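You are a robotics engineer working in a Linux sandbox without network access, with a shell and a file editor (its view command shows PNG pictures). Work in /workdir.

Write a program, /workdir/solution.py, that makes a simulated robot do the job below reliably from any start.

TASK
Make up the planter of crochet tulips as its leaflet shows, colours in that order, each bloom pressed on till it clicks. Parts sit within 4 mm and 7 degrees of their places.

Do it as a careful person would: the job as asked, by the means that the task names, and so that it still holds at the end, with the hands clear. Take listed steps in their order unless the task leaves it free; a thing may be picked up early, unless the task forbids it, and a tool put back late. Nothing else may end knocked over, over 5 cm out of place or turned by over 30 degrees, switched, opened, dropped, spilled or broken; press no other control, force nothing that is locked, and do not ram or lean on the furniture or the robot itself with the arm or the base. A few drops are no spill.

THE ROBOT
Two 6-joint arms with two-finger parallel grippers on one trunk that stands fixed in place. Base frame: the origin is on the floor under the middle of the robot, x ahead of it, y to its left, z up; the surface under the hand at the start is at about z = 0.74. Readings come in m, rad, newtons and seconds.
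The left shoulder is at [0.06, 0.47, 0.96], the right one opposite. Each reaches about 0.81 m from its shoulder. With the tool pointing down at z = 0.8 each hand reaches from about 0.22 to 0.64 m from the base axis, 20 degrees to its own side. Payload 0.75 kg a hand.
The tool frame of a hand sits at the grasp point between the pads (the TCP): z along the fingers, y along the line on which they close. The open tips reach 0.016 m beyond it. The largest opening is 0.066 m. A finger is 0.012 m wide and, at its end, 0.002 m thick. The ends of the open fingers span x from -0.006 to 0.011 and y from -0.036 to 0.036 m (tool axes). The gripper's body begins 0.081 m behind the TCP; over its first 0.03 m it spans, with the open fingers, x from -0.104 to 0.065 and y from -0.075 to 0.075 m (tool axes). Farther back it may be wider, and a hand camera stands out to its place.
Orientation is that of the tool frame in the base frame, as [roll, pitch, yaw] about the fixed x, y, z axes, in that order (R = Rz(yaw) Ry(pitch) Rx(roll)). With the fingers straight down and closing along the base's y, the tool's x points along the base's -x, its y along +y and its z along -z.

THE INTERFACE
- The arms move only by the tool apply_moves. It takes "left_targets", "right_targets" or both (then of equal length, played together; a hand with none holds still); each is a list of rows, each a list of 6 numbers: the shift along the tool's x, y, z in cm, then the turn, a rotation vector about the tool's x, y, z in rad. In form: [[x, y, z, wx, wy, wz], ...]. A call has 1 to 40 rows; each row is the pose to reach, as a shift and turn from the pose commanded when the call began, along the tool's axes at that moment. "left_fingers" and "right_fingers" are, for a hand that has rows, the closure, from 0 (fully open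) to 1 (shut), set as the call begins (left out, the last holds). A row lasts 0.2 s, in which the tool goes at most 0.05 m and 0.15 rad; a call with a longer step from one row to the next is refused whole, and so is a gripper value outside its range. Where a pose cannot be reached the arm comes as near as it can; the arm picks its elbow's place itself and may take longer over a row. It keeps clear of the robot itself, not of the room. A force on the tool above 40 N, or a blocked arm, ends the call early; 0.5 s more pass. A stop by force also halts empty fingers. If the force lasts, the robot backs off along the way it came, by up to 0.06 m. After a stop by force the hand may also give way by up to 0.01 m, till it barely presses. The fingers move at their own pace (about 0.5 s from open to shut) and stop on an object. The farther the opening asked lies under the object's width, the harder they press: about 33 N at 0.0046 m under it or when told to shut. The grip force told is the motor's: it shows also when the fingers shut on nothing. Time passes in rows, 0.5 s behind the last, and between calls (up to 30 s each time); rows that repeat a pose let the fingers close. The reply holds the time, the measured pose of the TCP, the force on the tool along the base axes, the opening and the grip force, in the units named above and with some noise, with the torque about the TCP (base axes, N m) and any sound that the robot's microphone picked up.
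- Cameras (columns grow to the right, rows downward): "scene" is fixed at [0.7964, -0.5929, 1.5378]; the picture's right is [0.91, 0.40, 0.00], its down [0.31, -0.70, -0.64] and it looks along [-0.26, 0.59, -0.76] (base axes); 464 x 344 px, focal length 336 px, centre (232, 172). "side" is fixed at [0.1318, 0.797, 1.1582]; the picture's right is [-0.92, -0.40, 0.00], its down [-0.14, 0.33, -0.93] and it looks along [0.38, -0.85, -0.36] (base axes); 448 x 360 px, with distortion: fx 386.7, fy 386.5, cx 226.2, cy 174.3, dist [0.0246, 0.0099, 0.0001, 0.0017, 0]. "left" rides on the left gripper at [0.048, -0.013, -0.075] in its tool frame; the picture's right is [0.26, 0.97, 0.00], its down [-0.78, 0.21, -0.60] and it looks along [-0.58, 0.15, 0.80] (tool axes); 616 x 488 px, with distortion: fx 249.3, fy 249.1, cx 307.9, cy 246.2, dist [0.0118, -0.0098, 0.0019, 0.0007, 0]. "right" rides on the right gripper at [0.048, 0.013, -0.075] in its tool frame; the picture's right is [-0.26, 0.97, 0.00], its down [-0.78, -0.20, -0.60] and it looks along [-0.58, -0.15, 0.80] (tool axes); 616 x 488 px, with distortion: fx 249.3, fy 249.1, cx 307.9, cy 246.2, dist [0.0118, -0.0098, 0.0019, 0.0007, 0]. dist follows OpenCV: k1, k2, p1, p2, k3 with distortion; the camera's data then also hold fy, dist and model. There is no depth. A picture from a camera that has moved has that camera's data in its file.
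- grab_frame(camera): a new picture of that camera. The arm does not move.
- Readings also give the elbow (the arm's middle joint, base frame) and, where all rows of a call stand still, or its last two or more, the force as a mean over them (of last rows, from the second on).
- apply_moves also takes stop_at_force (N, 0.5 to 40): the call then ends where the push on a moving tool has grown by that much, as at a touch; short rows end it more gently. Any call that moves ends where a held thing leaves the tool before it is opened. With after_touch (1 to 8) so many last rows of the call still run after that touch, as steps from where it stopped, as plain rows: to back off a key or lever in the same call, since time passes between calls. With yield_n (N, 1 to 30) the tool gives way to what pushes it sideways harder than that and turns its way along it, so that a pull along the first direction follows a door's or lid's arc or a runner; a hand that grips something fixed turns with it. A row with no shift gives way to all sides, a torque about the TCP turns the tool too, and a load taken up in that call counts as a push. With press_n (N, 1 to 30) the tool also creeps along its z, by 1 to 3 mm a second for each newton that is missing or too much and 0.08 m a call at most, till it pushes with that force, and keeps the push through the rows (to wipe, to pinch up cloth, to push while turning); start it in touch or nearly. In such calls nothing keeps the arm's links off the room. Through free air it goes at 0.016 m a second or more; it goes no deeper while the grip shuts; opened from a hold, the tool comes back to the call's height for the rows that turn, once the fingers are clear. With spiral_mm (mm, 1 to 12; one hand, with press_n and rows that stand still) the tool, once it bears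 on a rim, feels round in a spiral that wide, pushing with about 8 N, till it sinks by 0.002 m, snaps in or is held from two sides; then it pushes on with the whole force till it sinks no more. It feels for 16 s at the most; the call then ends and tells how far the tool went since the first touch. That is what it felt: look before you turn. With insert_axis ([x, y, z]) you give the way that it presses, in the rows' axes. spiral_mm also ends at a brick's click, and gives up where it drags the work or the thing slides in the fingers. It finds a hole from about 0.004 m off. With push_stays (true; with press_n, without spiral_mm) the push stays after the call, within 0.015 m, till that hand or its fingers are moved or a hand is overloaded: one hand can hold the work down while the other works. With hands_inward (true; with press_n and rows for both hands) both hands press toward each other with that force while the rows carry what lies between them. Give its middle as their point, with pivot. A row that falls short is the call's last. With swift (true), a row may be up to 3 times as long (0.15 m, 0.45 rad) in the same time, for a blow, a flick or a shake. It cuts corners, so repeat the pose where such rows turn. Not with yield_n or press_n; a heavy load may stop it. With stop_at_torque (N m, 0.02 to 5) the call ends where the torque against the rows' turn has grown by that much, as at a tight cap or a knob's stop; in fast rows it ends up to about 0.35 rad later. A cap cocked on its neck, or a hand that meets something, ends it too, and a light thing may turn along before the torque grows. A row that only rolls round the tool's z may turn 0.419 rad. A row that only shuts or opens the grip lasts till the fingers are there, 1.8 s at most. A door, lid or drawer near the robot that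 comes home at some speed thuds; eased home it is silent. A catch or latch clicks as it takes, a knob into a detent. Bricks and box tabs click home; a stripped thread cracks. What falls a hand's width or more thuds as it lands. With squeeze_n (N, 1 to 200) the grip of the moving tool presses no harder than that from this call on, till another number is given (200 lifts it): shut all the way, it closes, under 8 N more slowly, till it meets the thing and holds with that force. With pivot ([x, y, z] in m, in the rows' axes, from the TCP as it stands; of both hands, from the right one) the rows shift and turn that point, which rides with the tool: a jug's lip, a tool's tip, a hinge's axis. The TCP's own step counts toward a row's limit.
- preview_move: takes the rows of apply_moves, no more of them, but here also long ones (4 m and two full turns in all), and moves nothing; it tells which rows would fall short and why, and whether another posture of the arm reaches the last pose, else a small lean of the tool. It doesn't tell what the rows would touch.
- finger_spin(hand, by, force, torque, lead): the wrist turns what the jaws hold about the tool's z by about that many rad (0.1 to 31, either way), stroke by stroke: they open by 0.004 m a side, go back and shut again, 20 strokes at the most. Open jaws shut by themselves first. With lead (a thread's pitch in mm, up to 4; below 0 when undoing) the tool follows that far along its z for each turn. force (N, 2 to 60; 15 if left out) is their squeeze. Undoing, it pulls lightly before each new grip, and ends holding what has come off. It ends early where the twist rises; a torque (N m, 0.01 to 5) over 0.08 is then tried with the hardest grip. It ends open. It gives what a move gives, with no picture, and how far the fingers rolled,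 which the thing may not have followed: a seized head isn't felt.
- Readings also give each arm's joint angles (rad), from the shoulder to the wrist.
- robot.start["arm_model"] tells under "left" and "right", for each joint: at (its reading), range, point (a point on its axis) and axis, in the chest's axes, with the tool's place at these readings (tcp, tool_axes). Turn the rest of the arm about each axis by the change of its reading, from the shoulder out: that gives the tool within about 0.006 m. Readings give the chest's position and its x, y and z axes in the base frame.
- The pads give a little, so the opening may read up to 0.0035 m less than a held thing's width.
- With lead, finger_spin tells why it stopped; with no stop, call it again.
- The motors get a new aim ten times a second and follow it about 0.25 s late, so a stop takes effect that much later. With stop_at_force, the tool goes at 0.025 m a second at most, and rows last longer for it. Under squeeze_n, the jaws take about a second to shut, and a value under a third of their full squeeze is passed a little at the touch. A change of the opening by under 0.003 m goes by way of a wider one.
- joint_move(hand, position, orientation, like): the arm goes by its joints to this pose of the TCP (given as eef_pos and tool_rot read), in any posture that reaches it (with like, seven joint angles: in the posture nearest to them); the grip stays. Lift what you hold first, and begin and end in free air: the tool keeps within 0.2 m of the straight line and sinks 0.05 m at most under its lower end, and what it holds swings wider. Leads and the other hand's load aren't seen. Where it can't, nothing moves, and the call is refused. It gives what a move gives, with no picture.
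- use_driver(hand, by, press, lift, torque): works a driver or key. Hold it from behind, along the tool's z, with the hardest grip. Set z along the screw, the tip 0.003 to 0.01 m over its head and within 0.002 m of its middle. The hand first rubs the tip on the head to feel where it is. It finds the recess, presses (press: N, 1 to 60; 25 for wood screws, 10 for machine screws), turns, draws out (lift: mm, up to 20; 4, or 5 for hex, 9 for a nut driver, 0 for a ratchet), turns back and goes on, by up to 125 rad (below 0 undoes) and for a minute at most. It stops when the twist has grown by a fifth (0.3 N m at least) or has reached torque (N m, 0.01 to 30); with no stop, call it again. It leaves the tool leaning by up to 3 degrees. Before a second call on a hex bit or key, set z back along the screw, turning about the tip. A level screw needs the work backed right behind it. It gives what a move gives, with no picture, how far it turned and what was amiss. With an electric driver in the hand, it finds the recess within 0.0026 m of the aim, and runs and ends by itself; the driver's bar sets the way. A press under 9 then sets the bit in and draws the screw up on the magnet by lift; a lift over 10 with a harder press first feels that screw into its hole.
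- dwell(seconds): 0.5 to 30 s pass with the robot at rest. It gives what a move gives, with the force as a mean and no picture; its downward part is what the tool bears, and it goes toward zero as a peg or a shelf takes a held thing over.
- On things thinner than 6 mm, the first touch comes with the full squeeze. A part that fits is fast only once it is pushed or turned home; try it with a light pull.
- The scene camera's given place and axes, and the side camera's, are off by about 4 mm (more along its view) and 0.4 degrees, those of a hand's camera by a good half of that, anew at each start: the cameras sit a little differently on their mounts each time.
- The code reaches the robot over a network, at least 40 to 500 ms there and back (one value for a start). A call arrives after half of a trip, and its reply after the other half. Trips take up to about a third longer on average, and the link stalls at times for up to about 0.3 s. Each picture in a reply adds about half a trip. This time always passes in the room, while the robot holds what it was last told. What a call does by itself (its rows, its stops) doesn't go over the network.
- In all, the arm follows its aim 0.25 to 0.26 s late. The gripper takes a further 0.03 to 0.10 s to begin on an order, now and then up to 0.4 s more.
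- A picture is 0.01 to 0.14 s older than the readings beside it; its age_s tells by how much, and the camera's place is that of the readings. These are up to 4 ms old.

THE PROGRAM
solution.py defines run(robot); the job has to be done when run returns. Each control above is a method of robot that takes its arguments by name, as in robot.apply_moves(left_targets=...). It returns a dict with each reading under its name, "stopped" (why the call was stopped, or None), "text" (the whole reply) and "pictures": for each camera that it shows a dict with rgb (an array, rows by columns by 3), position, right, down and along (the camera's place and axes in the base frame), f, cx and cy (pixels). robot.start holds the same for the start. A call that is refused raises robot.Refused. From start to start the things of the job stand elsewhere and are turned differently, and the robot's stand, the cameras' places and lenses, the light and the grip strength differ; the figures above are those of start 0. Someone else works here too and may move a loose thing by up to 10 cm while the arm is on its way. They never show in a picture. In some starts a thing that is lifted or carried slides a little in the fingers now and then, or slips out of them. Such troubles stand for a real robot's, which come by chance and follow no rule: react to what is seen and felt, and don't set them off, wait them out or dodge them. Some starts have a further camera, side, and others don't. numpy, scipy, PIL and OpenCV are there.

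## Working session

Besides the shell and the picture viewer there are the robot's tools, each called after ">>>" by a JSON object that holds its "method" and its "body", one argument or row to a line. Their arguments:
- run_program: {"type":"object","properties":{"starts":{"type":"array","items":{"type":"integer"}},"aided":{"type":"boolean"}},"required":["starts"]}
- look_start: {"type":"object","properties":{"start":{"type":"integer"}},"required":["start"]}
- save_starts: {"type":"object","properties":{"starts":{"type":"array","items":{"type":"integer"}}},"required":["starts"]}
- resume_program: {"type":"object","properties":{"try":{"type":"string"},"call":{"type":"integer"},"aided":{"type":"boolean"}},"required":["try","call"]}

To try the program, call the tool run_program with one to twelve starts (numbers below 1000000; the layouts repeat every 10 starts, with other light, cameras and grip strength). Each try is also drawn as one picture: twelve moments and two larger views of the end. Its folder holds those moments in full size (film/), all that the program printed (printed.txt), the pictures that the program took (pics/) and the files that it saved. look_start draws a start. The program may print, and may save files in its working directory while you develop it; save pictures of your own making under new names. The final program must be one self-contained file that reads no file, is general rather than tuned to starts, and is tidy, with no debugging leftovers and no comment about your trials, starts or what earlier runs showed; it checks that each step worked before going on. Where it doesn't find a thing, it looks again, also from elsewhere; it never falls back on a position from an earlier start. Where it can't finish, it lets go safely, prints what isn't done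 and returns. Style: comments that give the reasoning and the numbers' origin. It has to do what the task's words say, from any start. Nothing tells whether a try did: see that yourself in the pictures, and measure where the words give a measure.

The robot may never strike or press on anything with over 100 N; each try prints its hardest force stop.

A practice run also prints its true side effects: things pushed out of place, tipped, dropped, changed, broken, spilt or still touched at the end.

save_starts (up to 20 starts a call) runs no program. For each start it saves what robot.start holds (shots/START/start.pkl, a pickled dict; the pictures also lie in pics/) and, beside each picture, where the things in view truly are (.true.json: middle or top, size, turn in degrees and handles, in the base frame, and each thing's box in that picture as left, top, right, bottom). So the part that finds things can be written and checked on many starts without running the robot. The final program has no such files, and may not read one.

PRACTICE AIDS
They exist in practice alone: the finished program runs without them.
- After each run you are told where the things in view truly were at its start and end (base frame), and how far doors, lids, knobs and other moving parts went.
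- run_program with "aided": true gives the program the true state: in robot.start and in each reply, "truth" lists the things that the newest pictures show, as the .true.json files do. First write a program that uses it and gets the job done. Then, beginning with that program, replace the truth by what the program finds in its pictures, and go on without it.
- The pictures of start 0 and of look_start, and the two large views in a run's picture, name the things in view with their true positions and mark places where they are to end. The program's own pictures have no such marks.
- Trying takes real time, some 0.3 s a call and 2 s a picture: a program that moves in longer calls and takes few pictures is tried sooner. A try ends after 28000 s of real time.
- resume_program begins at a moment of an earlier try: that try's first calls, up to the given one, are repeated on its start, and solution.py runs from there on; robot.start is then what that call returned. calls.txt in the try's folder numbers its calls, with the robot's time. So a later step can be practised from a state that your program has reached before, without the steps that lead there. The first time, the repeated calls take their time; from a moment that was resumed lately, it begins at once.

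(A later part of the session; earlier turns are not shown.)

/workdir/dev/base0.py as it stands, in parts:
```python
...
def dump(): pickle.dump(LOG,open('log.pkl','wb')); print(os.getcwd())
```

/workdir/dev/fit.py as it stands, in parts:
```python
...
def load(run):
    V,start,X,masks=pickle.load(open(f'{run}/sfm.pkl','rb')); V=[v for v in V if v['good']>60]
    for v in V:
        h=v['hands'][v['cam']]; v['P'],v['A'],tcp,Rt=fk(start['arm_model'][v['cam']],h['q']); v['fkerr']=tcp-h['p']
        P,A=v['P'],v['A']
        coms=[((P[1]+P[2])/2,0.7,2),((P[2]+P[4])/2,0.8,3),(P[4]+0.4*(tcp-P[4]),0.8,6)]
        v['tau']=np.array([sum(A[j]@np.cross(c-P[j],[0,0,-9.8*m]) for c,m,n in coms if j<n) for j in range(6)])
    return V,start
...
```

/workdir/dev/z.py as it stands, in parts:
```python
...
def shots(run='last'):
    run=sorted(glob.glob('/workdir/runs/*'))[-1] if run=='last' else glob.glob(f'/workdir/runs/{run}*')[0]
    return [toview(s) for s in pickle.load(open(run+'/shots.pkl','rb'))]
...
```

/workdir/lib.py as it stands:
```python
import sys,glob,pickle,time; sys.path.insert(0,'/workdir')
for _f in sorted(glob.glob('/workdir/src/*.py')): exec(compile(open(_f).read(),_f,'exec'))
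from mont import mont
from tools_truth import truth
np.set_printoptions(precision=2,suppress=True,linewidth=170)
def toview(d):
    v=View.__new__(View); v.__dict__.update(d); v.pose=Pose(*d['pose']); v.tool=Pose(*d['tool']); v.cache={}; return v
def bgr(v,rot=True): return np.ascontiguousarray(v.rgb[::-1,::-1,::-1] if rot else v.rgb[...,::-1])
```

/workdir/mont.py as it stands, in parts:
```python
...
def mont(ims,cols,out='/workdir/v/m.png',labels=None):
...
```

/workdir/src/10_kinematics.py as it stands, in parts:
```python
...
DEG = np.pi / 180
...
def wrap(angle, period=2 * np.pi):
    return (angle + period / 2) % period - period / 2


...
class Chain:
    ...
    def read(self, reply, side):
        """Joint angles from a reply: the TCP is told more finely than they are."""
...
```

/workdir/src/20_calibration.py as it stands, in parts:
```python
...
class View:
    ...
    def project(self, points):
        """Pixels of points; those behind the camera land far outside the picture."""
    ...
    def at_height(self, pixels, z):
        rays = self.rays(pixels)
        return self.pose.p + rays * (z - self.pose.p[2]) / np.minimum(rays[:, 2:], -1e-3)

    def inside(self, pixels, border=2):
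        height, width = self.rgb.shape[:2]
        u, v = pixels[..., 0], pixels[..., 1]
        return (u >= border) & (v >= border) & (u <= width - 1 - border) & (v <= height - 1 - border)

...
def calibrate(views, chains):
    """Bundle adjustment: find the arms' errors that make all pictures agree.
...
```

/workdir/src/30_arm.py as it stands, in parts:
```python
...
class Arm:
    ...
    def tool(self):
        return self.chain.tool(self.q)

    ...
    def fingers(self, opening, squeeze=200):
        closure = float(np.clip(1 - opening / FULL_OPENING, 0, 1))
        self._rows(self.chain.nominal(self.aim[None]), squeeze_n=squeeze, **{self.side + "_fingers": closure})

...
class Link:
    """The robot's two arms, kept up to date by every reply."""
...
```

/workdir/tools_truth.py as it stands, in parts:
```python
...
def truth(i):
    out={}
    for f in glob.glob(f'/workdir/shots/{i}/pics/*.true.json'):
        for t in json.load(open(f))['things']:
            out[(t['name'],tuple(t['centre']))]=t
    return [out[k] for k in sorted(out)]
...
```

```bash
cd /workdir && cat mont.py tools_truth.py show.py && python3 -c "
exec(open('lib.py').read())
t=truth(0)
for k in t: print(k if not isinstance(t,dict) else (k,t[k]))
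"; ls runs | tail -15; ls runs/033_start1
```

```text
import sys,cv2,numpy as np,glob
def mont(ims,cols,out='/workdir/v/m.png',labels=None):
    h=max(i.shape[0] for i in ims); w=max(i.shape[1] for i in ims)
    rows=(len(ims)+cols-1)//cols
    M=np.zeros((rows*h,cols*w,3),np.uint8)
    for k,i in enumerate(ims):
        y,x=k//cols*h,k%cols*w
        M[y:y+i.shape[0],x:x+i.shape[1]]=i
        if labels: cv2.putText(M,str(labels[k]),(x+3,y+14),0,0.5,(0,0,0),3); cv2.putText(M,str(labels[k]),(x+3,y+14),0,0.5,(0,255,255),1)
    cv2.imwrite(out,M)
if __name__=='__main__':
    cols=int(sys.argv[1]); sc=float(sys.argv[2]); fs=sys.argv[3:]
    ims=[cv2.imread(f) for f in fs]
    ims=[cv2.rotate(i,cv2.ROTATE_180) if ('left' in f or 'right' in f) else i for i,f in zip(ims,fs)]
    mont([cv2.resize(i,None,fx=sc,fy=sc,interpolation=cv2.INTER_AREA if sc<1 else cv2.INTER_CUBIC) for i in ims],cols,labels=[f.split('/')[-1][:-4] for f in fs])
import json,glob,pickle
def truth(i):
    out={}
    for f in glob.glob(f'/workdir/shots/{i}/pics/*.true.json'):
        for t in json.load(open(f))['things']:
            out[(t['name'],tuple(t['centre']))]=t
    return [out[k] for k in sorted(out)]
if __name__=='__main__':
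    for i in range(12):
        d=pickle.load(open(f'shots/{i}/start.pkl','rb'))
        print('---',i,'L',d['left_eef_pos'],d['left_tool_rot'],'R',d['right_eef_pos'],d['right_tool_rot'],'chest',d['chest position'],list(d['pictures']), 'scene',d['pictures']['scene']['position'], d['arm_model']['left']['point'][1])
        for t in truth(i): print('  ',t['name'],t['centre'],t['size'],t['yaw'],t['tilt'],{k:v for k,v in t.items() if k not in('name','centre','size','yaw','tilt','box')})
# show.py run cols scale [indices]
exec(open('/workdir/lib.py').read())
import os
run=sys.argv[1]; run=sorted(glob.glob('/workdir/runs/*'))[-1] if run=='last' else glob.glob(f'/workdir/runs/{run}*')[0]
S=pickle.load(open(run+'/shots.pkl','rb')); cols=int(sys.argv[2]); sc=float(sys.argv[3])
idx=eval(sys.argv[4]) if len(sys.argv)>4 else range(len(S))
g=float(os.environ.get('G',1)); box=eval(os.environ.get('B','(0,0,616,488)'))
ims=[cv2.resize((255*(S[i]['rgb'][::-1,::-1,::-1][box[1]:box[3],box[0]:box[2]]/255.)**g).astype(np.uint8),None,fx=sc,fy=sc,interpolation=cv2.INTER_AREA if sc<1 else cv2.INTER_CUBIC) for i in idx]
mont(ims,cols,labels=[f"{i} {S[i]['side'][0]} {S[i].get('tag','')}" for i in idx]); print(len(S))
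{'name': 'clay planter', 'centre': [0.561, -0.029, 0.763], 'size': [0.309, 0.077, 0.046], 'yaw': -94.0, 'tilt': 0, 'foot_top_z': [0.74, 0.786], 'box': [-9, 166, 227, 260]}
{'name': 'crochet toadstool', 'centre': [0.364, 0.159, 0.769], 'size': [0.034, 0.034, 0.059], 'yaw': 75.0, 'tilt': 0, 'foot_top_z': [0.74, 0.799], 'box': [234, 93, 264, 125]}
{'name': 'leaf pair', 'centre': [0.385, 0.372, 0.776], 'size': [0.024, 0.07, 0.072], 'yaw': 102.0, 'tilt': 0, 'foot_top_z': [0.74, 0.812], 'box': [385, 139, 420, 191]}
{'name': 'leaf pair', 'centre': [0.435, 0.265, 0.776], 'size': [0.024, 0.07, 0.072], 'yaw': -83.0, 'tilt': 0, 'foot_top_z': [0.74, 0.812], 'box': [310, 162, 329, 211]}
{'name': 'leaf pair', 'centre': [0.543, 0.359, 0.776], 'size': [0.024, 0.07, 0.072], 'yaw': -13.0, 'tilt': 0, 'foot_top_z': [0.74, 0.812], 'box': [343, 230, 380, 267]}
{'name': 'leaf pair', 'centre': [0.629, 0.311, 0.776], 'size': [0.024, 0.07, 0.072], 'yaw': 122.0, 'tilt': 0, 'foot_top_z': [0.74, 0.812], 'box': [312, 262, 329, 304]}
{'name': 'leaf pair', 'centre': [0.752, 0.285, 0.776], 'size': [0.024, 0.07, 0.072], 'yaw': -144.0, 'tilt': 0, 'foot_top_z': [0.74, 0.812], 'box': [280, 301, 311, 337]}
{'name': 'soil pad', 'centre': [0.449, -0.032, 0.766], 'size': [0.29, 0.058, 0.052], 'yaw': -95.0, 'tilt': 0, 'foot_top_z': [0.74, 0.792], 'box': [-18, 85, 219, 181]}
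{'name': 'tulip bloom', 'centre': [0.481, -0.249, 0.76], 'size': [0.034, 0.034, 0.04], 'yaw': 111.0, 'tilt': 0, 'foot_top_z': [0.74, 0.78]}
{'name': 'tulip bloom', 'centre': [0.545, -0.308, 0.76], 'size': [0.034, 0.034, 0.04], 'yaw': 111.0, 'tilt': 0, 'foot_top_z': [0.74, 0.78]}
{'name': 'tulip bloom', 'centre': [0.646, -0.225, 0.76], 'size': [0.034, 0.034, 0.04], 'yaw': 17.0, 'tilt': 0, 'foot_top_z': [0.74, 0.78]}
{'name': 'tulip stem', 'centre': [0.484, 0.173, 0.814], 'size': [0.007, 0.007, 0.135], 'yaw': -87.0, 'tilt': 2, 'foot_top_z': [0.746, 0.881], 'box': [242, 193, 256, 237]}
{'name': 'tulip stem', 'centre': [0.524, 0.174, 0.814], 'size': [0.007, 0.007, 0.135], 'yaw': -87.0, 'tilt': 2, 'foot_top_z': [0.746, 0.881], 'box': [240, 217, 255, 261]}
{'name': 'tulip stem', 'centre': [0.57, 0.175, 0.814], 'size': [0.007, 0.007, 0.135], 'yaw': -87.0, 'tilt': 2, 'foot_top_z': [0.746, 0.881], 'box': [238, 238, 254, 288]}
{'name': 'tulip stem', 'centre': [0.608, 0.178, 0.814], 'size': [0.007, 0.007, 0.135], 'yaw': -87.0, 'tilt': 2, 'foot_top_z': [0.746, 0.881], 'box': [240, 257, 253, 305]}
{'name': 'tulip stem', 'centre': [0.651, 0.177, 0.814], 'size': [0.007, 0.007, 0.135], 'yaw': -87.0, 'tilt': 2, 'foot_top_z': [0.746, 0.881], 'box': [236, 274, 252, 324]}
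030_start0
031_start0
032_start0
033_start1
033_start10
033_start12
033_start17
033_start2
033_start3
033_start4
033_start5
033_start6
033_start7
033_start8
033_start9
calls.txt
film
film.png
pics
printed.txt
solution.py
survey.pkl
```

View /workdir/start0/pics/000_scene.png

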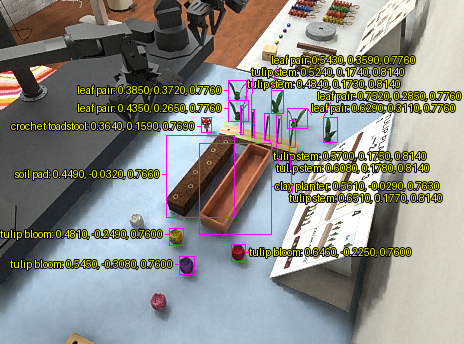

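```bash
cd /workdir && mkdir -p data && cat > dev/cal_all.py <<'EOF'
exec(open('/workdir/lib.py').read())
import types
for n in map(int,sys.argv[1:]):
    d=pickle.load(open(f'runs/033_start{n}/survey.pkl','rb'))
    link=Link(types.SimpleNamespace(start=d['start'])); ch={s:a.chain for s,a in link.arms.items()}
    V=[toview(x) for x in d['views']]; t0=time.time()
    pts,seen=calibrate(V,ch)
    print(n,len(pts),seen.astype(int).min(),np.median(seen),round(time.time()-t0,1),(ch['left'].errors[:6]/DEG).round(1),(ch['right'].errors[:6]/DEG).round(1),flush=True)
    pickle.dump(dict(views=[v.__dict__|dict(cache={},pose=(v.pose.p,v.pose.R),tool=(v.tool.p,v.tool.R)) for v in V],start=d['start'],errors={s:c.errors for s,c in ch.items()},points=pts),open(f'data/cal{n}.pkl','wb'))
EOF
export OMP_NUM_THREADS=1 OPENBLAS_NUM_THREADS=1; python3 dev/cal_all.py 1 2 3 4 5 6 > /tmp/a.txt & python3 dev/cal_all.py 7 8 9 10 12 17 > /tmp/b.txt; wait; cat /tmp/a.txt /tmp/b.txt
cat >> lib.py <<'EOF'
import types
def survey(n):
    d=pickle.load(open(f'/workdir/data/cal{n}.pkl','rb'))
    link=Link(types.SimpleNamespace(start=d['start']))
    for s,a in link.arms.items(): a.chain.errors=d['errors'][s]
    return link,[toview(x) for x in d['views']],d['points']
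EOF
python3 -c "
exec(open('lib.py').read())
link,V,P=survey(3)
mont([cv2.resize(bgr(v),None,fx=.5,fy=.5,interpolation=cv2.INTER_AREA) for v in V],6,labels=range(26))
"
```

```text
1 413 0 75.5 5.5 [ 0.1  0.   0.1  0.8 -0.2  0.4] [-0.3  0.3  0.2  1.6 -1.2 -0.7]
2 554 0 99.0 6.5 [ 0.1 -0.3  0.8  2.2 -0.5 -1.6] [-0.5  0.8 -0.2  3.4 -2.7  1.9]
3 479 7 85.5 5.6 [-1.4  0.6 -0.7  4.1  1.5 -0.3] [-1.3 -0.1 -0.3  3.7  2.6  3.6]
4 528 1 98.0 5.2 [ 0.  -0.1  0.2 -0.   0.6  0. ] [ 0.  -0.1  0.4 -0.6  0.2 -2.9]
5 376 0 62.5 5.1 [-0.8 -0.   0.3  2.8 -0.5 -2.1] [ 0.4 -0.  -0.5 -1.2 -0.3 -1.6]
6 455 0 89.0 5.0 [-1.4 -0.3  0.   4.6 -0.3  0.5] [-1.2 -0.  -0.   3.   0.3  2.4]
7 530 3 93.0 5.8 [ 0.7 -0.4  0.4 -1.5  1.8 -0.7] [-0.7  0.5  0.3  2.4  0.6 -5.2]
8 422 0 71.0 5.5 [ 0.4  0.   0.1 -0.8 -0.7 -2.4] [ 0.1 -0.1 -0.3  0.1 -0.5  0.6]
9 448 0 73.5 5.4 [ 0.7  0.1 -0.  -1.1  0.4  0.7] [ 0.5  0.4  0.2 -1.1 -1.  -1.6]
10 393 0 68.0 5.4 [ 0.2  0.3 -0.1  0.5  1.3  2.8] [-0.4  0.1 -0.1  2.6 -0.  -4.2]
12 320 0 47.0 4.3 [ 0.1 -0.1  0.5  2.2 -0.4 -1.3] [-0.5  0.8  0.1  3.3 -2.6  1.7]
17 504 0 90.0 5.8 [ 0.7 -0.6  0.7 -1.5  1.9 -0.8] [-0.5  0.7  0.1  2.4  0.5 -4.9]
```

View /workdir/v/m.png

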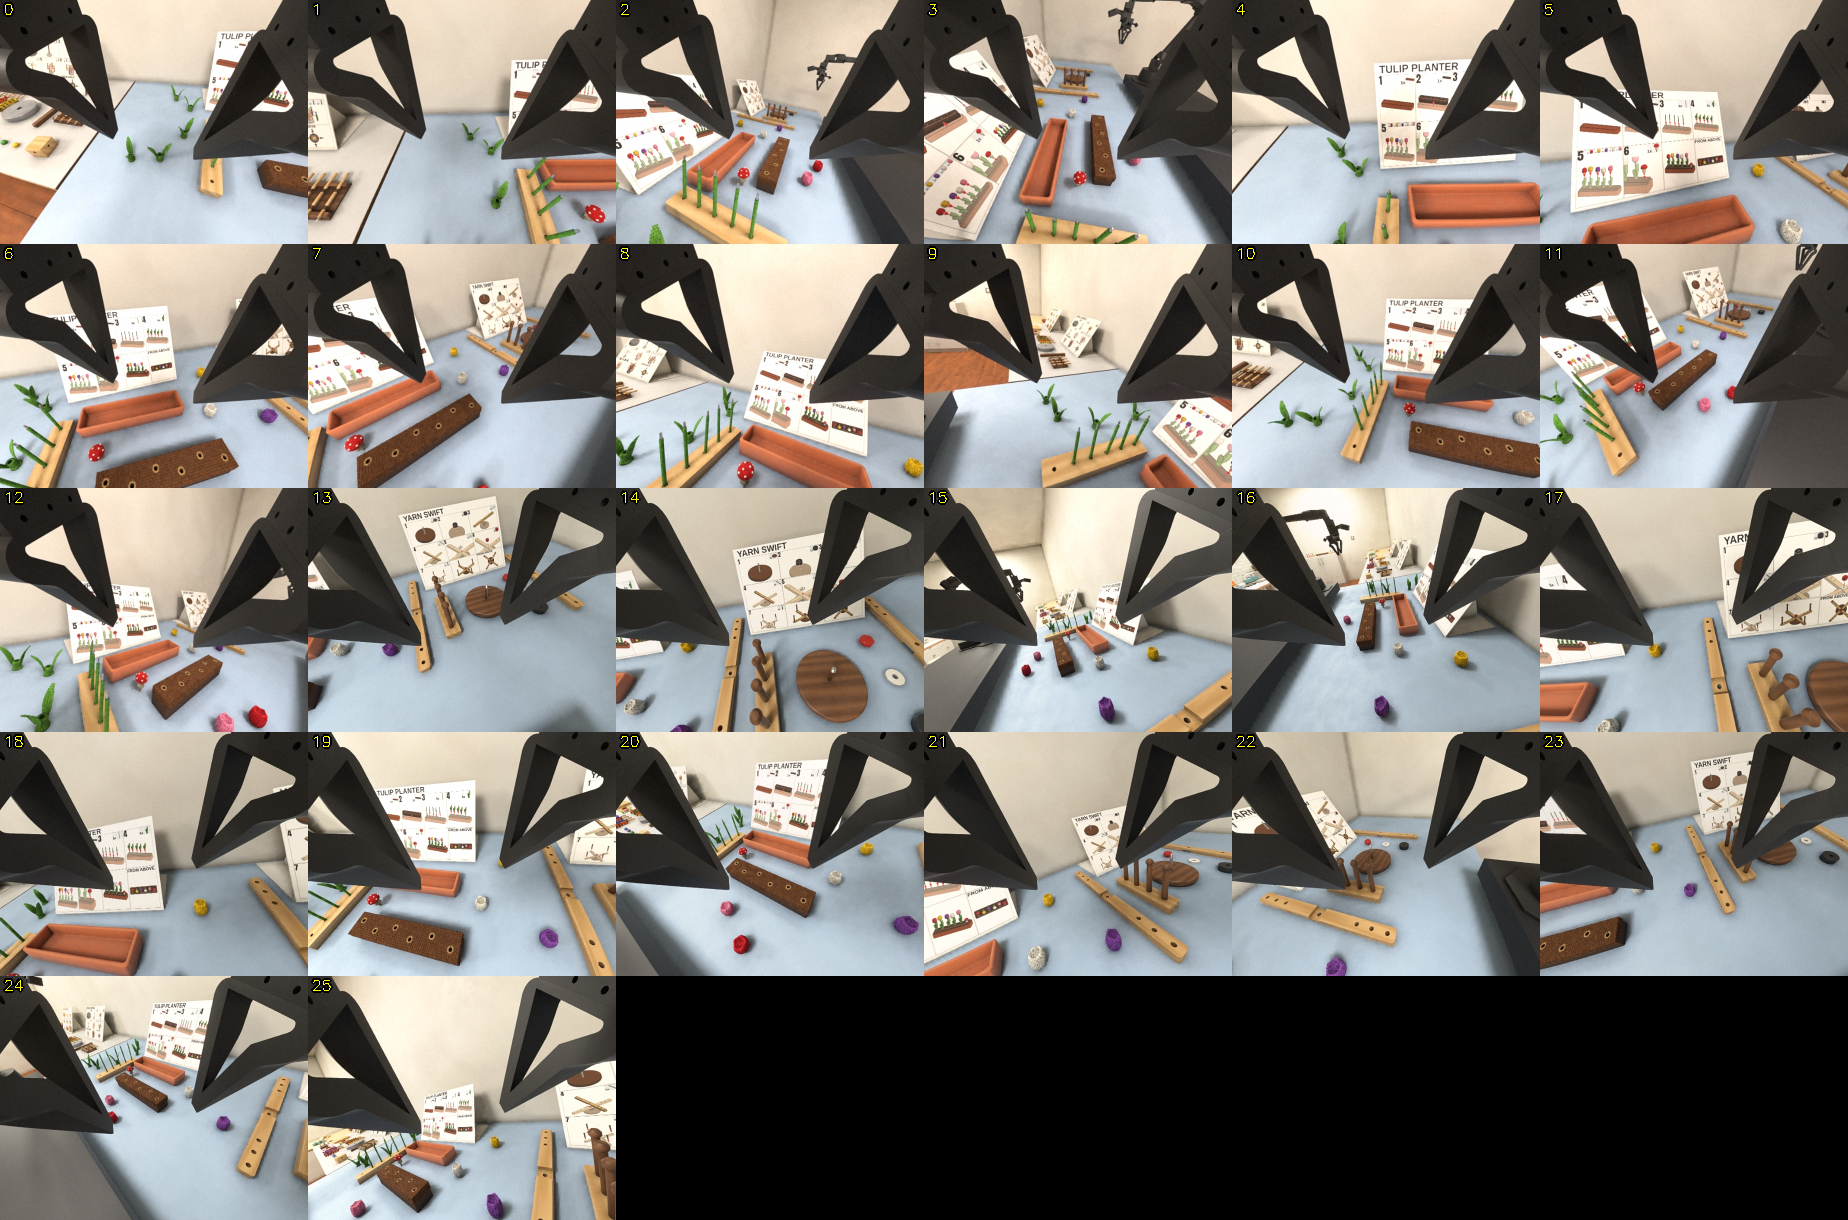

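```bash
cd /workdir && cat > /tmp/c1.py <<'EOF'
exec(open('/workdir/lib.py').read())
for n in [1,2,3,4,5,6,7,8,9,10,12,17]:
    link,V,P=survey(n)
    for s in ('left','right'):
        W=[v for v in V if v.side==s]
        S=np.stack([v.rgb for v in W]).astype(float)
        fm=S.max(3).max(0)<110
        fm=cv2.erode(fm.astype(np.uint8),np.ones((9,9)))>0
        f=S[:,fm].reshape(-1,3).mean(0)
        g=np.mgrid[.25:.7:.01,-.4:.55:.01].reshape(2,-1).T; g=np.c_[g,np.full(len(g),.74)]
        T=[];ex=[]
        for v in W:
            uv=v.project(g); ok=v.inside(uv); u=uv[ok].round().astype(int); c=v.rgb[u[:,1],u[:,0]][~fm[u[:,1],u[:,0]]]; T.append(c); ex.append(np.median(c[:,2]))
        T=np.vstack(T).astype(float); clip=(T.max(1)>=254).mean(); T=T[T.max(1)<250]
        tb=np.median(np.log((T+1)/(T[:,1:2]+1)),0)
        print(n,s[0],'finger',f.round(0),np.log(f/f[1])[[0,2]].round(2),'table',np.median(T,0),tb[[0,2]].round(2),'diff',(tb-np.log(f/f[1]))[[0,2]].round(2),'clip',round(clip,2),'exp',int(min(ex)),int(max(ex)), 'min',S.min((0,1,2)))
EOF
python3 /tmp/c1.py
```

```text
1 l finger [41. 40. 39.] [ 0.01 -0.04] table [159. 166. 175.] [-0.12  0.09] diff [-0.13  0.13] clip 0.01 exp 110 226 min [0. 0. 0.]
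1 r finger [43. 42. 39.] [ 0.02 -0.05] table [159. 160. 169.] [-0.09  0.06] diff [-0.12  0.12] clip 0.0 exp 111 227 min [0. 0. 0.]
2 l finger [19. 18. 17.] [ 0.05 -0.1 ] table [ 96. 103. 109.] [-0.09  0.06] diff [-0.15  0.16] clip 0.0 exp 94 125 min [0. 0. 0.]
2 r finger [32. 31. 29.] [ 0.04 -0.06] table [141. 152. 161.] [-0.09  0.07] diff [-0.13  0.13] clip 0.0 exp 138 171 min [0. 0. 0.]
3 l finger [45. 42. 38.] [ 0.08 -0.09] table [184. 181. 188.] [-0.05  0.05] diff [-0.13  0.14] clip 0.0 exp 123 211 min [0. 0. 0.]
3 r finger [44. 42. 39.] [ 0.05 -0.09] table [178. 181. 187.] [-0.07  0.04] diff [-0.11  0.13] clip 0.0 exp 149 208 min [0. 0. 0.]
4 l finger [34. 34. 34.] [ 0.01 -0.  ] table [146. 155. 172.] [-0.11  0.12] diff [-0.13  0.12] clip 0.0 exp 139 193 min [0. 0. 0.]
4 r finger [45. 41. 40.] [ 0.08 -0.03] table [185. 182. 197.] [-0.05  0.09] diff [-0.13  0.12] clip 0.03 exp 120 222 min [0. 0. 0.]
5 l finger [26. 25. 24.] [ 0.04 -0.03] table [123. 131. 144.] [-0.1  0.1] diff [-0.14  0.14] clip 0.0 exp 132 163 min [0. 0. 0.]
5 r finger [28. 28. 28.] [-0.01  0.02] table [124. 135. 151.] [-0.13  0.13] diff [-0.12  0.11] clip 0.0 exp 130 162 min [0. 0. 0.]
6 l finger [29. 29. 26.] [ 0.02 -0.09] table [135. 145. 151.] [-0.11  0.06] diff [-0.13  0.15] clip 0.0 exp 81 183 min [0. 0. 0.]
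6 r finger [31. 30. 28.] [ 0.03 -0.06] table [140. 142. 146.] [-0.09  0.06] diff [-0.12  0.12] clip 0.0 exp 76 161 min [0. 0. 0.]
7 l finger [29. 27. 23.] [ 0.09 -0.17] table [130. 131. 130.] [-0.06  0.01] diff [-0.15  0.18] clip 0.0 exp 117 155 min [0. 0. 0.]
7 r finger [35. 35. 31.] [ 0.01 -0.12] table [139. 148. 150.] [-0.11  0.03] diff [-0.13  0.15] clip 0.0 exp 123 170 min [0. 0. 0.]
8 l finger [47. 45. 43.] [ 0.03 -0.06] table [175. 183. 192.] [-0.11  0.07] diff [-0.14  0.14] clip 0.06 exp 179 239 min [0. 0. 0.]
8 r finger [48. 44. 39.] [ 0.09 -0.11] table [172. 172. 176.] [-0.05  0.03] diff [-0.14  0.14] clip 0.01 exp 156 208 min [0. 0. 0.]
9 l finger [33. 31. 30.] [ 0.07 -0.05] table [136. 137. 147.] [-0.07  0.08] diff [-0.14  0.13] clip 0.0 exp 111 170 min [0. 0. 0.]
9 r finger [36. 34. 33.] [ 0.05 -0.03] table [147. 150. 162.] [-0.08  0.09] diff [-0.13  0.13] clip 0.0 exp 120 181 min [0. 0. 0.]
10 l finger [29. 28. 26.] [ 0.03 -0.07] table [138. 146. 155.] [-0.1   0.07] diff [-0.13  0.14] clip 0.0 exp 135 176 min [0. 0. 0.]
10 r finger [32. 31. 29.] [ 0.04 -0.07] table [145. 151. 156.] [-0.09  0.06] diff [-0.13  0.13] clip 0.0 exp 129 174 min [0. 0. 0.]
12 l finger [40. 37. 33.] [ 0.09 -0.11] table [173. 178. 183.] [-0.05  0.04] diff [-0.14  0.15] clip 0.0 exp 169 204 min [0. 0. 0.]
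12 r finger [53. 49. 43.] [ 0.09 -0.12] table [196. 195. 195.] [-0.04  0.02] diff [-0.13  0.13] clip 0.19 exp 189 247 min [0. 0. 0.]
17 l finger [36. 30. 27.] [ 0.2 -0.1] table [163. 152. 156.] [0.03 0.04] diff [-0.17  0.14] clip 0.0 exp 139 170 min [0. 0. 0.]
17 r finger [33. 32. 30.] [ 0.05 -0.04] table [155. 158. 168.] [-0.08  0.07] diff [-0.13  0.11] clip 0.0 exp 137 201 min [0. 0. 0.]
```

```bash
cd /workdir && cat > /tmp/c2.py <<'EOF'
exec(open('/workdir/lib.py').read())
H=np.zeros((300,720)); C=np.zeros((300,720,3))
for n in [1,2,3,4,5,6,7,8,9,10,12,17]:
    link,V,P=survey(n); T=truth(n)
    for s in ('left','right'):
        W=[v for v in V if v.side==s]
        S=np.stack([v.rgb for v in W]).astype(np.float32)
        fm=cv2.erode((S.max(3).max(0)<110).astype(np.uint8),np.ones((9,9)))>0
        f=S[:,fm].reshape(-1,3).mean(0)
        for v in W:
            im=cv2.GaussianBlur(v.rgb.astype(np.float32),(0,0),.7)/f*0.17
            hsv=cv2.cvtColor(im.astype(np.float32),cv2.COLOR_RGB2HSV)
            uv=np.mgrid[0:488,0:616][::-1].reshape(2,-1).T
            p=v.at_height(uv,.76); m=((p[:,0]>.2)&(p[:,0]<.73)&(p[:,1]>-.4)&(p[:,1]<.55)).reshape(488,616)&~fm
            g=cv2.morphologyEx(cv2.GaussianBlur(im,(0,0),1),cv2.MORPH_GRADIENT,np.ones((3,3))).max(2)/(hsv[...,2]+.05)
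            m&=(g<.2)&(hsv[...,2]>.12)
            h=((hsv[m][:,0]+120)%360*2).astype(int)%720; sa=np.clip(299-hsv[m][:,1]*299,0,299).astype(int)
            np.add.at(H,(sa,h),1); np.add.at(C,(sa,h),im[m])
H=cv2.GaussianBlur(H,(0,0),1); C=cv2.GaussianBlur(C,(0,0),1)
a=(np.clip(C/(H[...,None]+1e-6),0,1)*255)[...,::-1].astype(np.uint8); b=cv2.applyColorMap(np.clip(np.log1p(H)*36,0,255).astype(np.uint8),cv2.COLORMAP_JET)
ims=[cv2.resize(x,None,fx=2,fy=1.5) for x in (a,b)]
for im in ims:
    for d in range(-120,240,20): cv2.putText(im,str(d),((d+120)*4,12),0,.4,(255,255,255)); cv2.line(im,((d+120)*4,0),((d+120)*4,20),(255,255,255))
    for s in range(1,10): cv2.putText(im,str(s/10),(0,int(450-s*45)+4),0,.4,(255,255,255))
mont(ims,1)
EOF
python3 /tmp/c2.py
```

```text
(no output)
```

View /workdir/v/m.png

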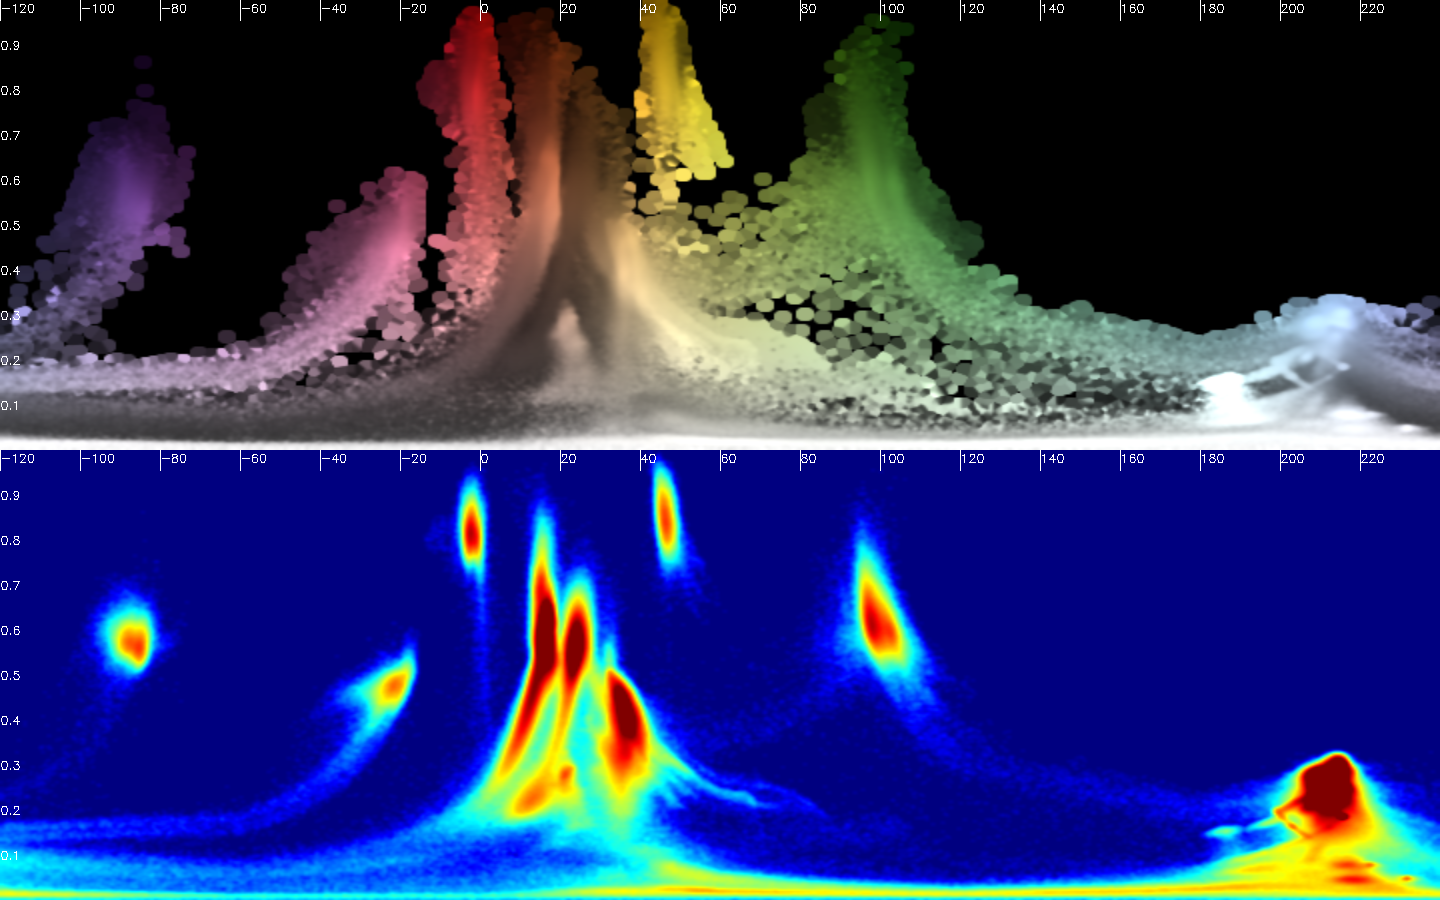

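```bash
cd /workdir && cat > src/15_colours.py <<'EOF'


# ----------------------------------------------------------------------------
# Colours
# ----------------------------------------------------------------------------

# Each material's range of hue (degrees), saturation and brightness, in a picture
# that is balanced so that the dark grey fingers read FINGER_GREY. The last that
# fits wins. "dark" is mostly the robot itself, and may hide anything.
FINGER_GREY = 0.17
MATERIALS = {
    "other": ((-180, 180), (0, 1), (0, 9)),
    "white": ((-180, 180), (0, 0.2), (0.36, 9)),
    "dark": ((-180, 180), (0, 1), (0, 0.36)),
    "table": ((-180, -120), (0.13, 0.45), (0.25, 9)),
    "purple": ((-115, -60), (0.33, 1), (0.1, 9)),
    "pink": ((-55, -10), (0.24, 0.7), (0.25, 9)),
    "soil": ((10, 34), (0.33, 1), (0.07, 0.62)),
    "clay": ((4, 20), (0.3, 1), (0.25, 9)),
    "wood": ((27, 52), (0.22, 0.7), (0.42, 9)),
    "red": ((-12, 7), (0.56, 1), (0.15, 9)),
    "yellow": ((38, 66), (0.62, 1), (0.2, 9)),
    "green": ((68, 160), (0.28, 1), (0.09, 9)),
}
COLOUR = {name: k for k, name in enumerate(MATERIALS)}


def label_colours(rgb, grey):
    """The index of each pixel's material; grey is how this camera shows its fingers."""
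    balanced = cv2.GaussianBlur(rgb.astype(np.float32), (0, 0), 0.6) * np.float32(FINGER_GREY / grey)
    hsv = cv2.cvtColor(balanced, cv2.COLOR_RGB2HSV)
    hsv[..., 0] = wrap(hsv[..., 0], 360)
    labels = np.zeros(rgb.shape[:2], np.uint8)
    for k, ranges in enumerate(MATERIALS.values()):
        low, high = np.array(ranges, float).T
        labels[cv2.inRange(hsv, low, high) > 0] = k
    return labels


def finger_pixels(pictures):
    """Where the open fingers are: the only pixels that are dark in all of a camera's pictures."""
    brightest = np.max([rgb.max(2) for rgb in pictures], axis=0)
    return brightest < 0.45 * np.percentile(brightest, 75)
EOF
cat >> lib.py <<'EOF'
PAL={'other':(128,128,0),'white':(255,255,255),'dark':(0,0,0),'table':(120,160,220),'purple':(140,0,220),'pink':(255,130,200),'soil':(90,50,10),'clay':(255,110,40),'wood':(240,210,140),'red':(255,0,0),'yellow':(255,240,0),'green':(0,190,0),'glare':(0,255,255)}
def labim(L): return np.array([PAL[k][::-1] for k in MATERIALS],np.uint8)[L]
def setgrey(V):
    for s in ('left','right'):
        W=[v for v in V if v.side==s]
        m=cv2.erode(finger_pixels([v.rgb for v in W]).astype(np.uint8),np.ones((9,9)))>0
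        g=np.mean([v.rgb[m].mean(0) for v in W],0)
        for v in W: v.grey=g
EOF
cat > /tmp/c3.py <<'EOF'
exec(open('/workdir/lib.py').read())
ims=[]
for n,k in [(2,6),(12,19),(8,3),(17,7),(6,20),(1,10)]:
    link,V,P=survey(n); setgrey(V); v=V[k]
    ims+=[bgr(v)[130:],labim(label_colours(v.rgb,v.grey))[::-1,::-1][130:]]
mont([ims[i] for i in (0,2,4,1,3,5,6,8,10,7,9,11)],3)
EOF
python3 /tmp/c3.py
```

```text
(no output)
```

View /workdir/v/m.png

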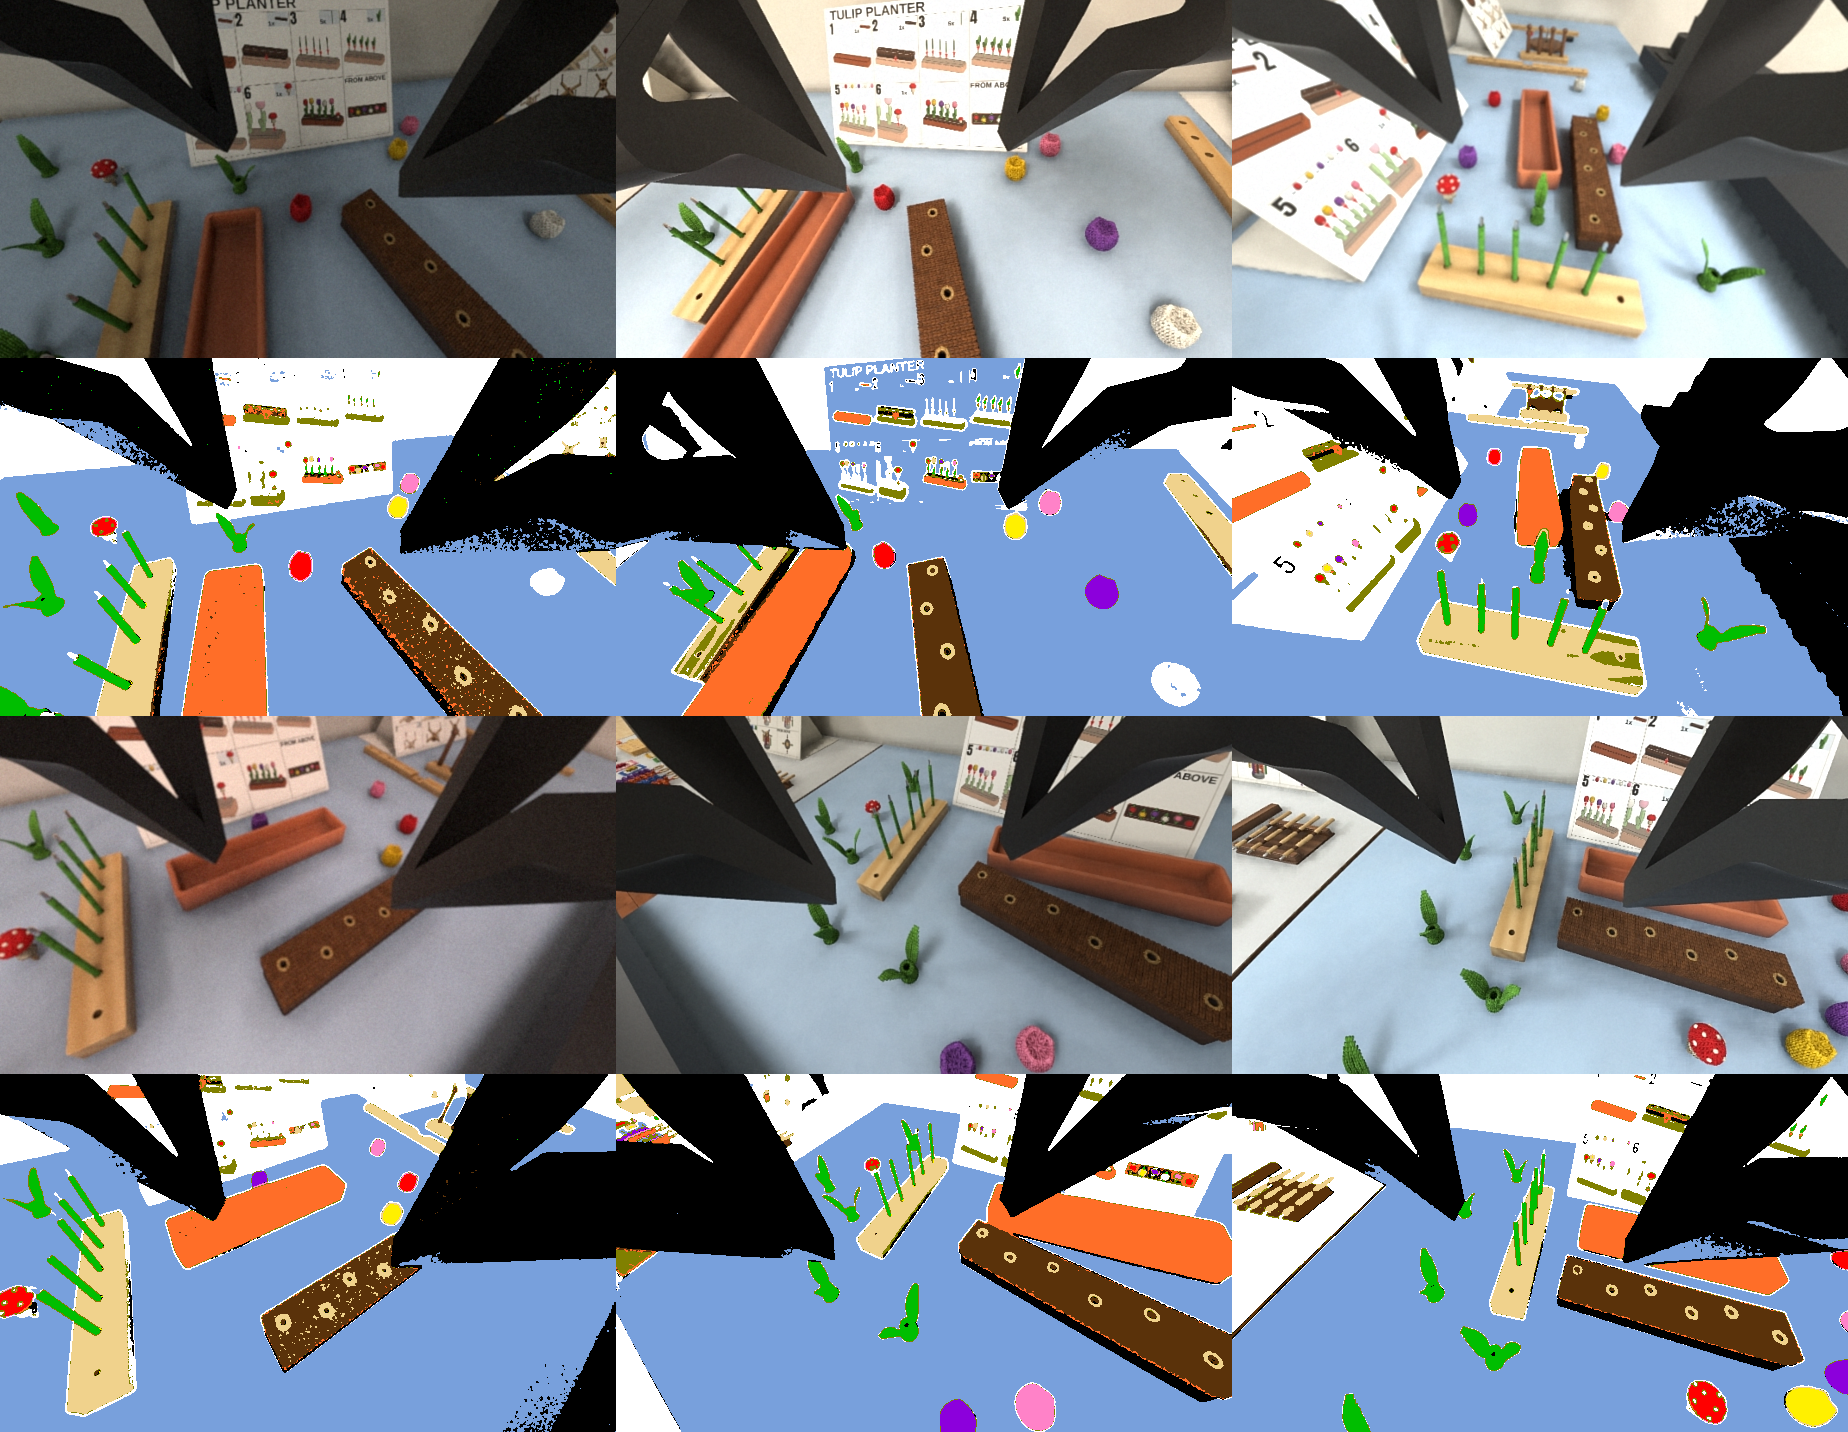

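```bash
cd /workdir && cat > /tmp/c4.py <<'EOF'
exec(open('/workdir/dev/z.py').read())
for r in ['016','022','025','026','027','028','029','030','031','032']:
    try: S=shots(r)
    except Exception as e: print(r,e); continue
    print(r,[(i,v.side[0],v.__dict__.get('tag','')) for i,v in enumerate(S)])
print(S[0].__dict__.keys(), S[0].hands)
ims=[]
for r,idx in (('028',None),('030',None),('032',None)):
    S=shots(r); ims+=[(f'{r}.{i}',cv2.resize(bgr(v),None,fx=.5,fy=.5,interpolation=cv2.INTER_AREA)) for i,v in enumerate(S)]
mont([i for _,i in ims],6,labels=[l for l,_ in ims])
EOF
python3 /tmp/c4.py
```

```text
016 [(0, 'l', 'in'), (1, 'l', 'in'), (2, 'l', 'left'), (3, 'r', '')]
022 [(0, 'l', 'hole'), (1, 'l', 'at'), (2, 'l', 'over'), (3, 'r', 'over')]
025 [(0, 'l', ''), (1, 'r', ''), (2, 'r', ''), (3, 'r', ''), (4, 'r', ''), (5, 'l', '')]
026 [(0, 'l', ''), (1, 'r', ''), (2, 'l', 'above'), (3, 'l', 'at'), (4, 'l', 'grip'), (5, 'r', '0 40'), (6, 'r', '-30 40'), (7, 'r', '-75 40'), (8, 'r', '-45 85'), (9, 'r', '-45 10'), (10, 'l', '')]
027 [(0, 'l', ''), (1, 'r', '')]
028 [(0, 'r', ''), (1, 'r', ''), (2, 'r', ''), (3, 'l', ''), (4, 'r', ''), (5, 'r', 'at'), (6, 'r', 'grip'), (7, 'l', '0 45'), (8, 'l', '75 45'), (9, 'l', '75 100'), (10, 'r', '')]
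029 [(0, 'l', '30 40'), (1, 'l', '70 40'), (2, 'l', '110 75'), (3, 'l', ''), (4, 'r', '')]
030 [(0, 'l', ''), (1, 'l', ''), (2, 'l', ''), (3, 'r', ''), (4, 'l', ''), (5, 'r', ''), (6, 'l', ''), (7, 'r', ''), (8, 'l', 'at'), (9, 'r', '')]
031 [(0, 'r', ''), (1, 'l', ''), (2, 'r', ''), (3, 'l', ''), (4, 'r', '')]
032 [(0, 'l', ''), (1, 'r', ''), (2, 'r', ''), (3, 'r', ''), (4, 'l', ''), (5, 'r', ''), (6, 'r', '')]
dict_keys(['rgb', 'side', 'q', 'opening', 'lens', 'distortion', 'focal', 'tool', 'pose', 'cache', 'tag', 'hands']) {'left': (array([0.56, 0.06, 0.86]), array([[-0.79,  0.5 ,  0.35],
       [ 0.46,  0.87, -0.2 ],
       [-0.41, -0.  , -0.91]]), 0.0325), 'right': (array([0.47, 0.  , 0.85]), array([[-0.59, -0.68,  0.44],
       [-0.54,  0.73,  0.41],
       [-0.6 ,  0.  , -0.8 ]]), 0.0498)}
```

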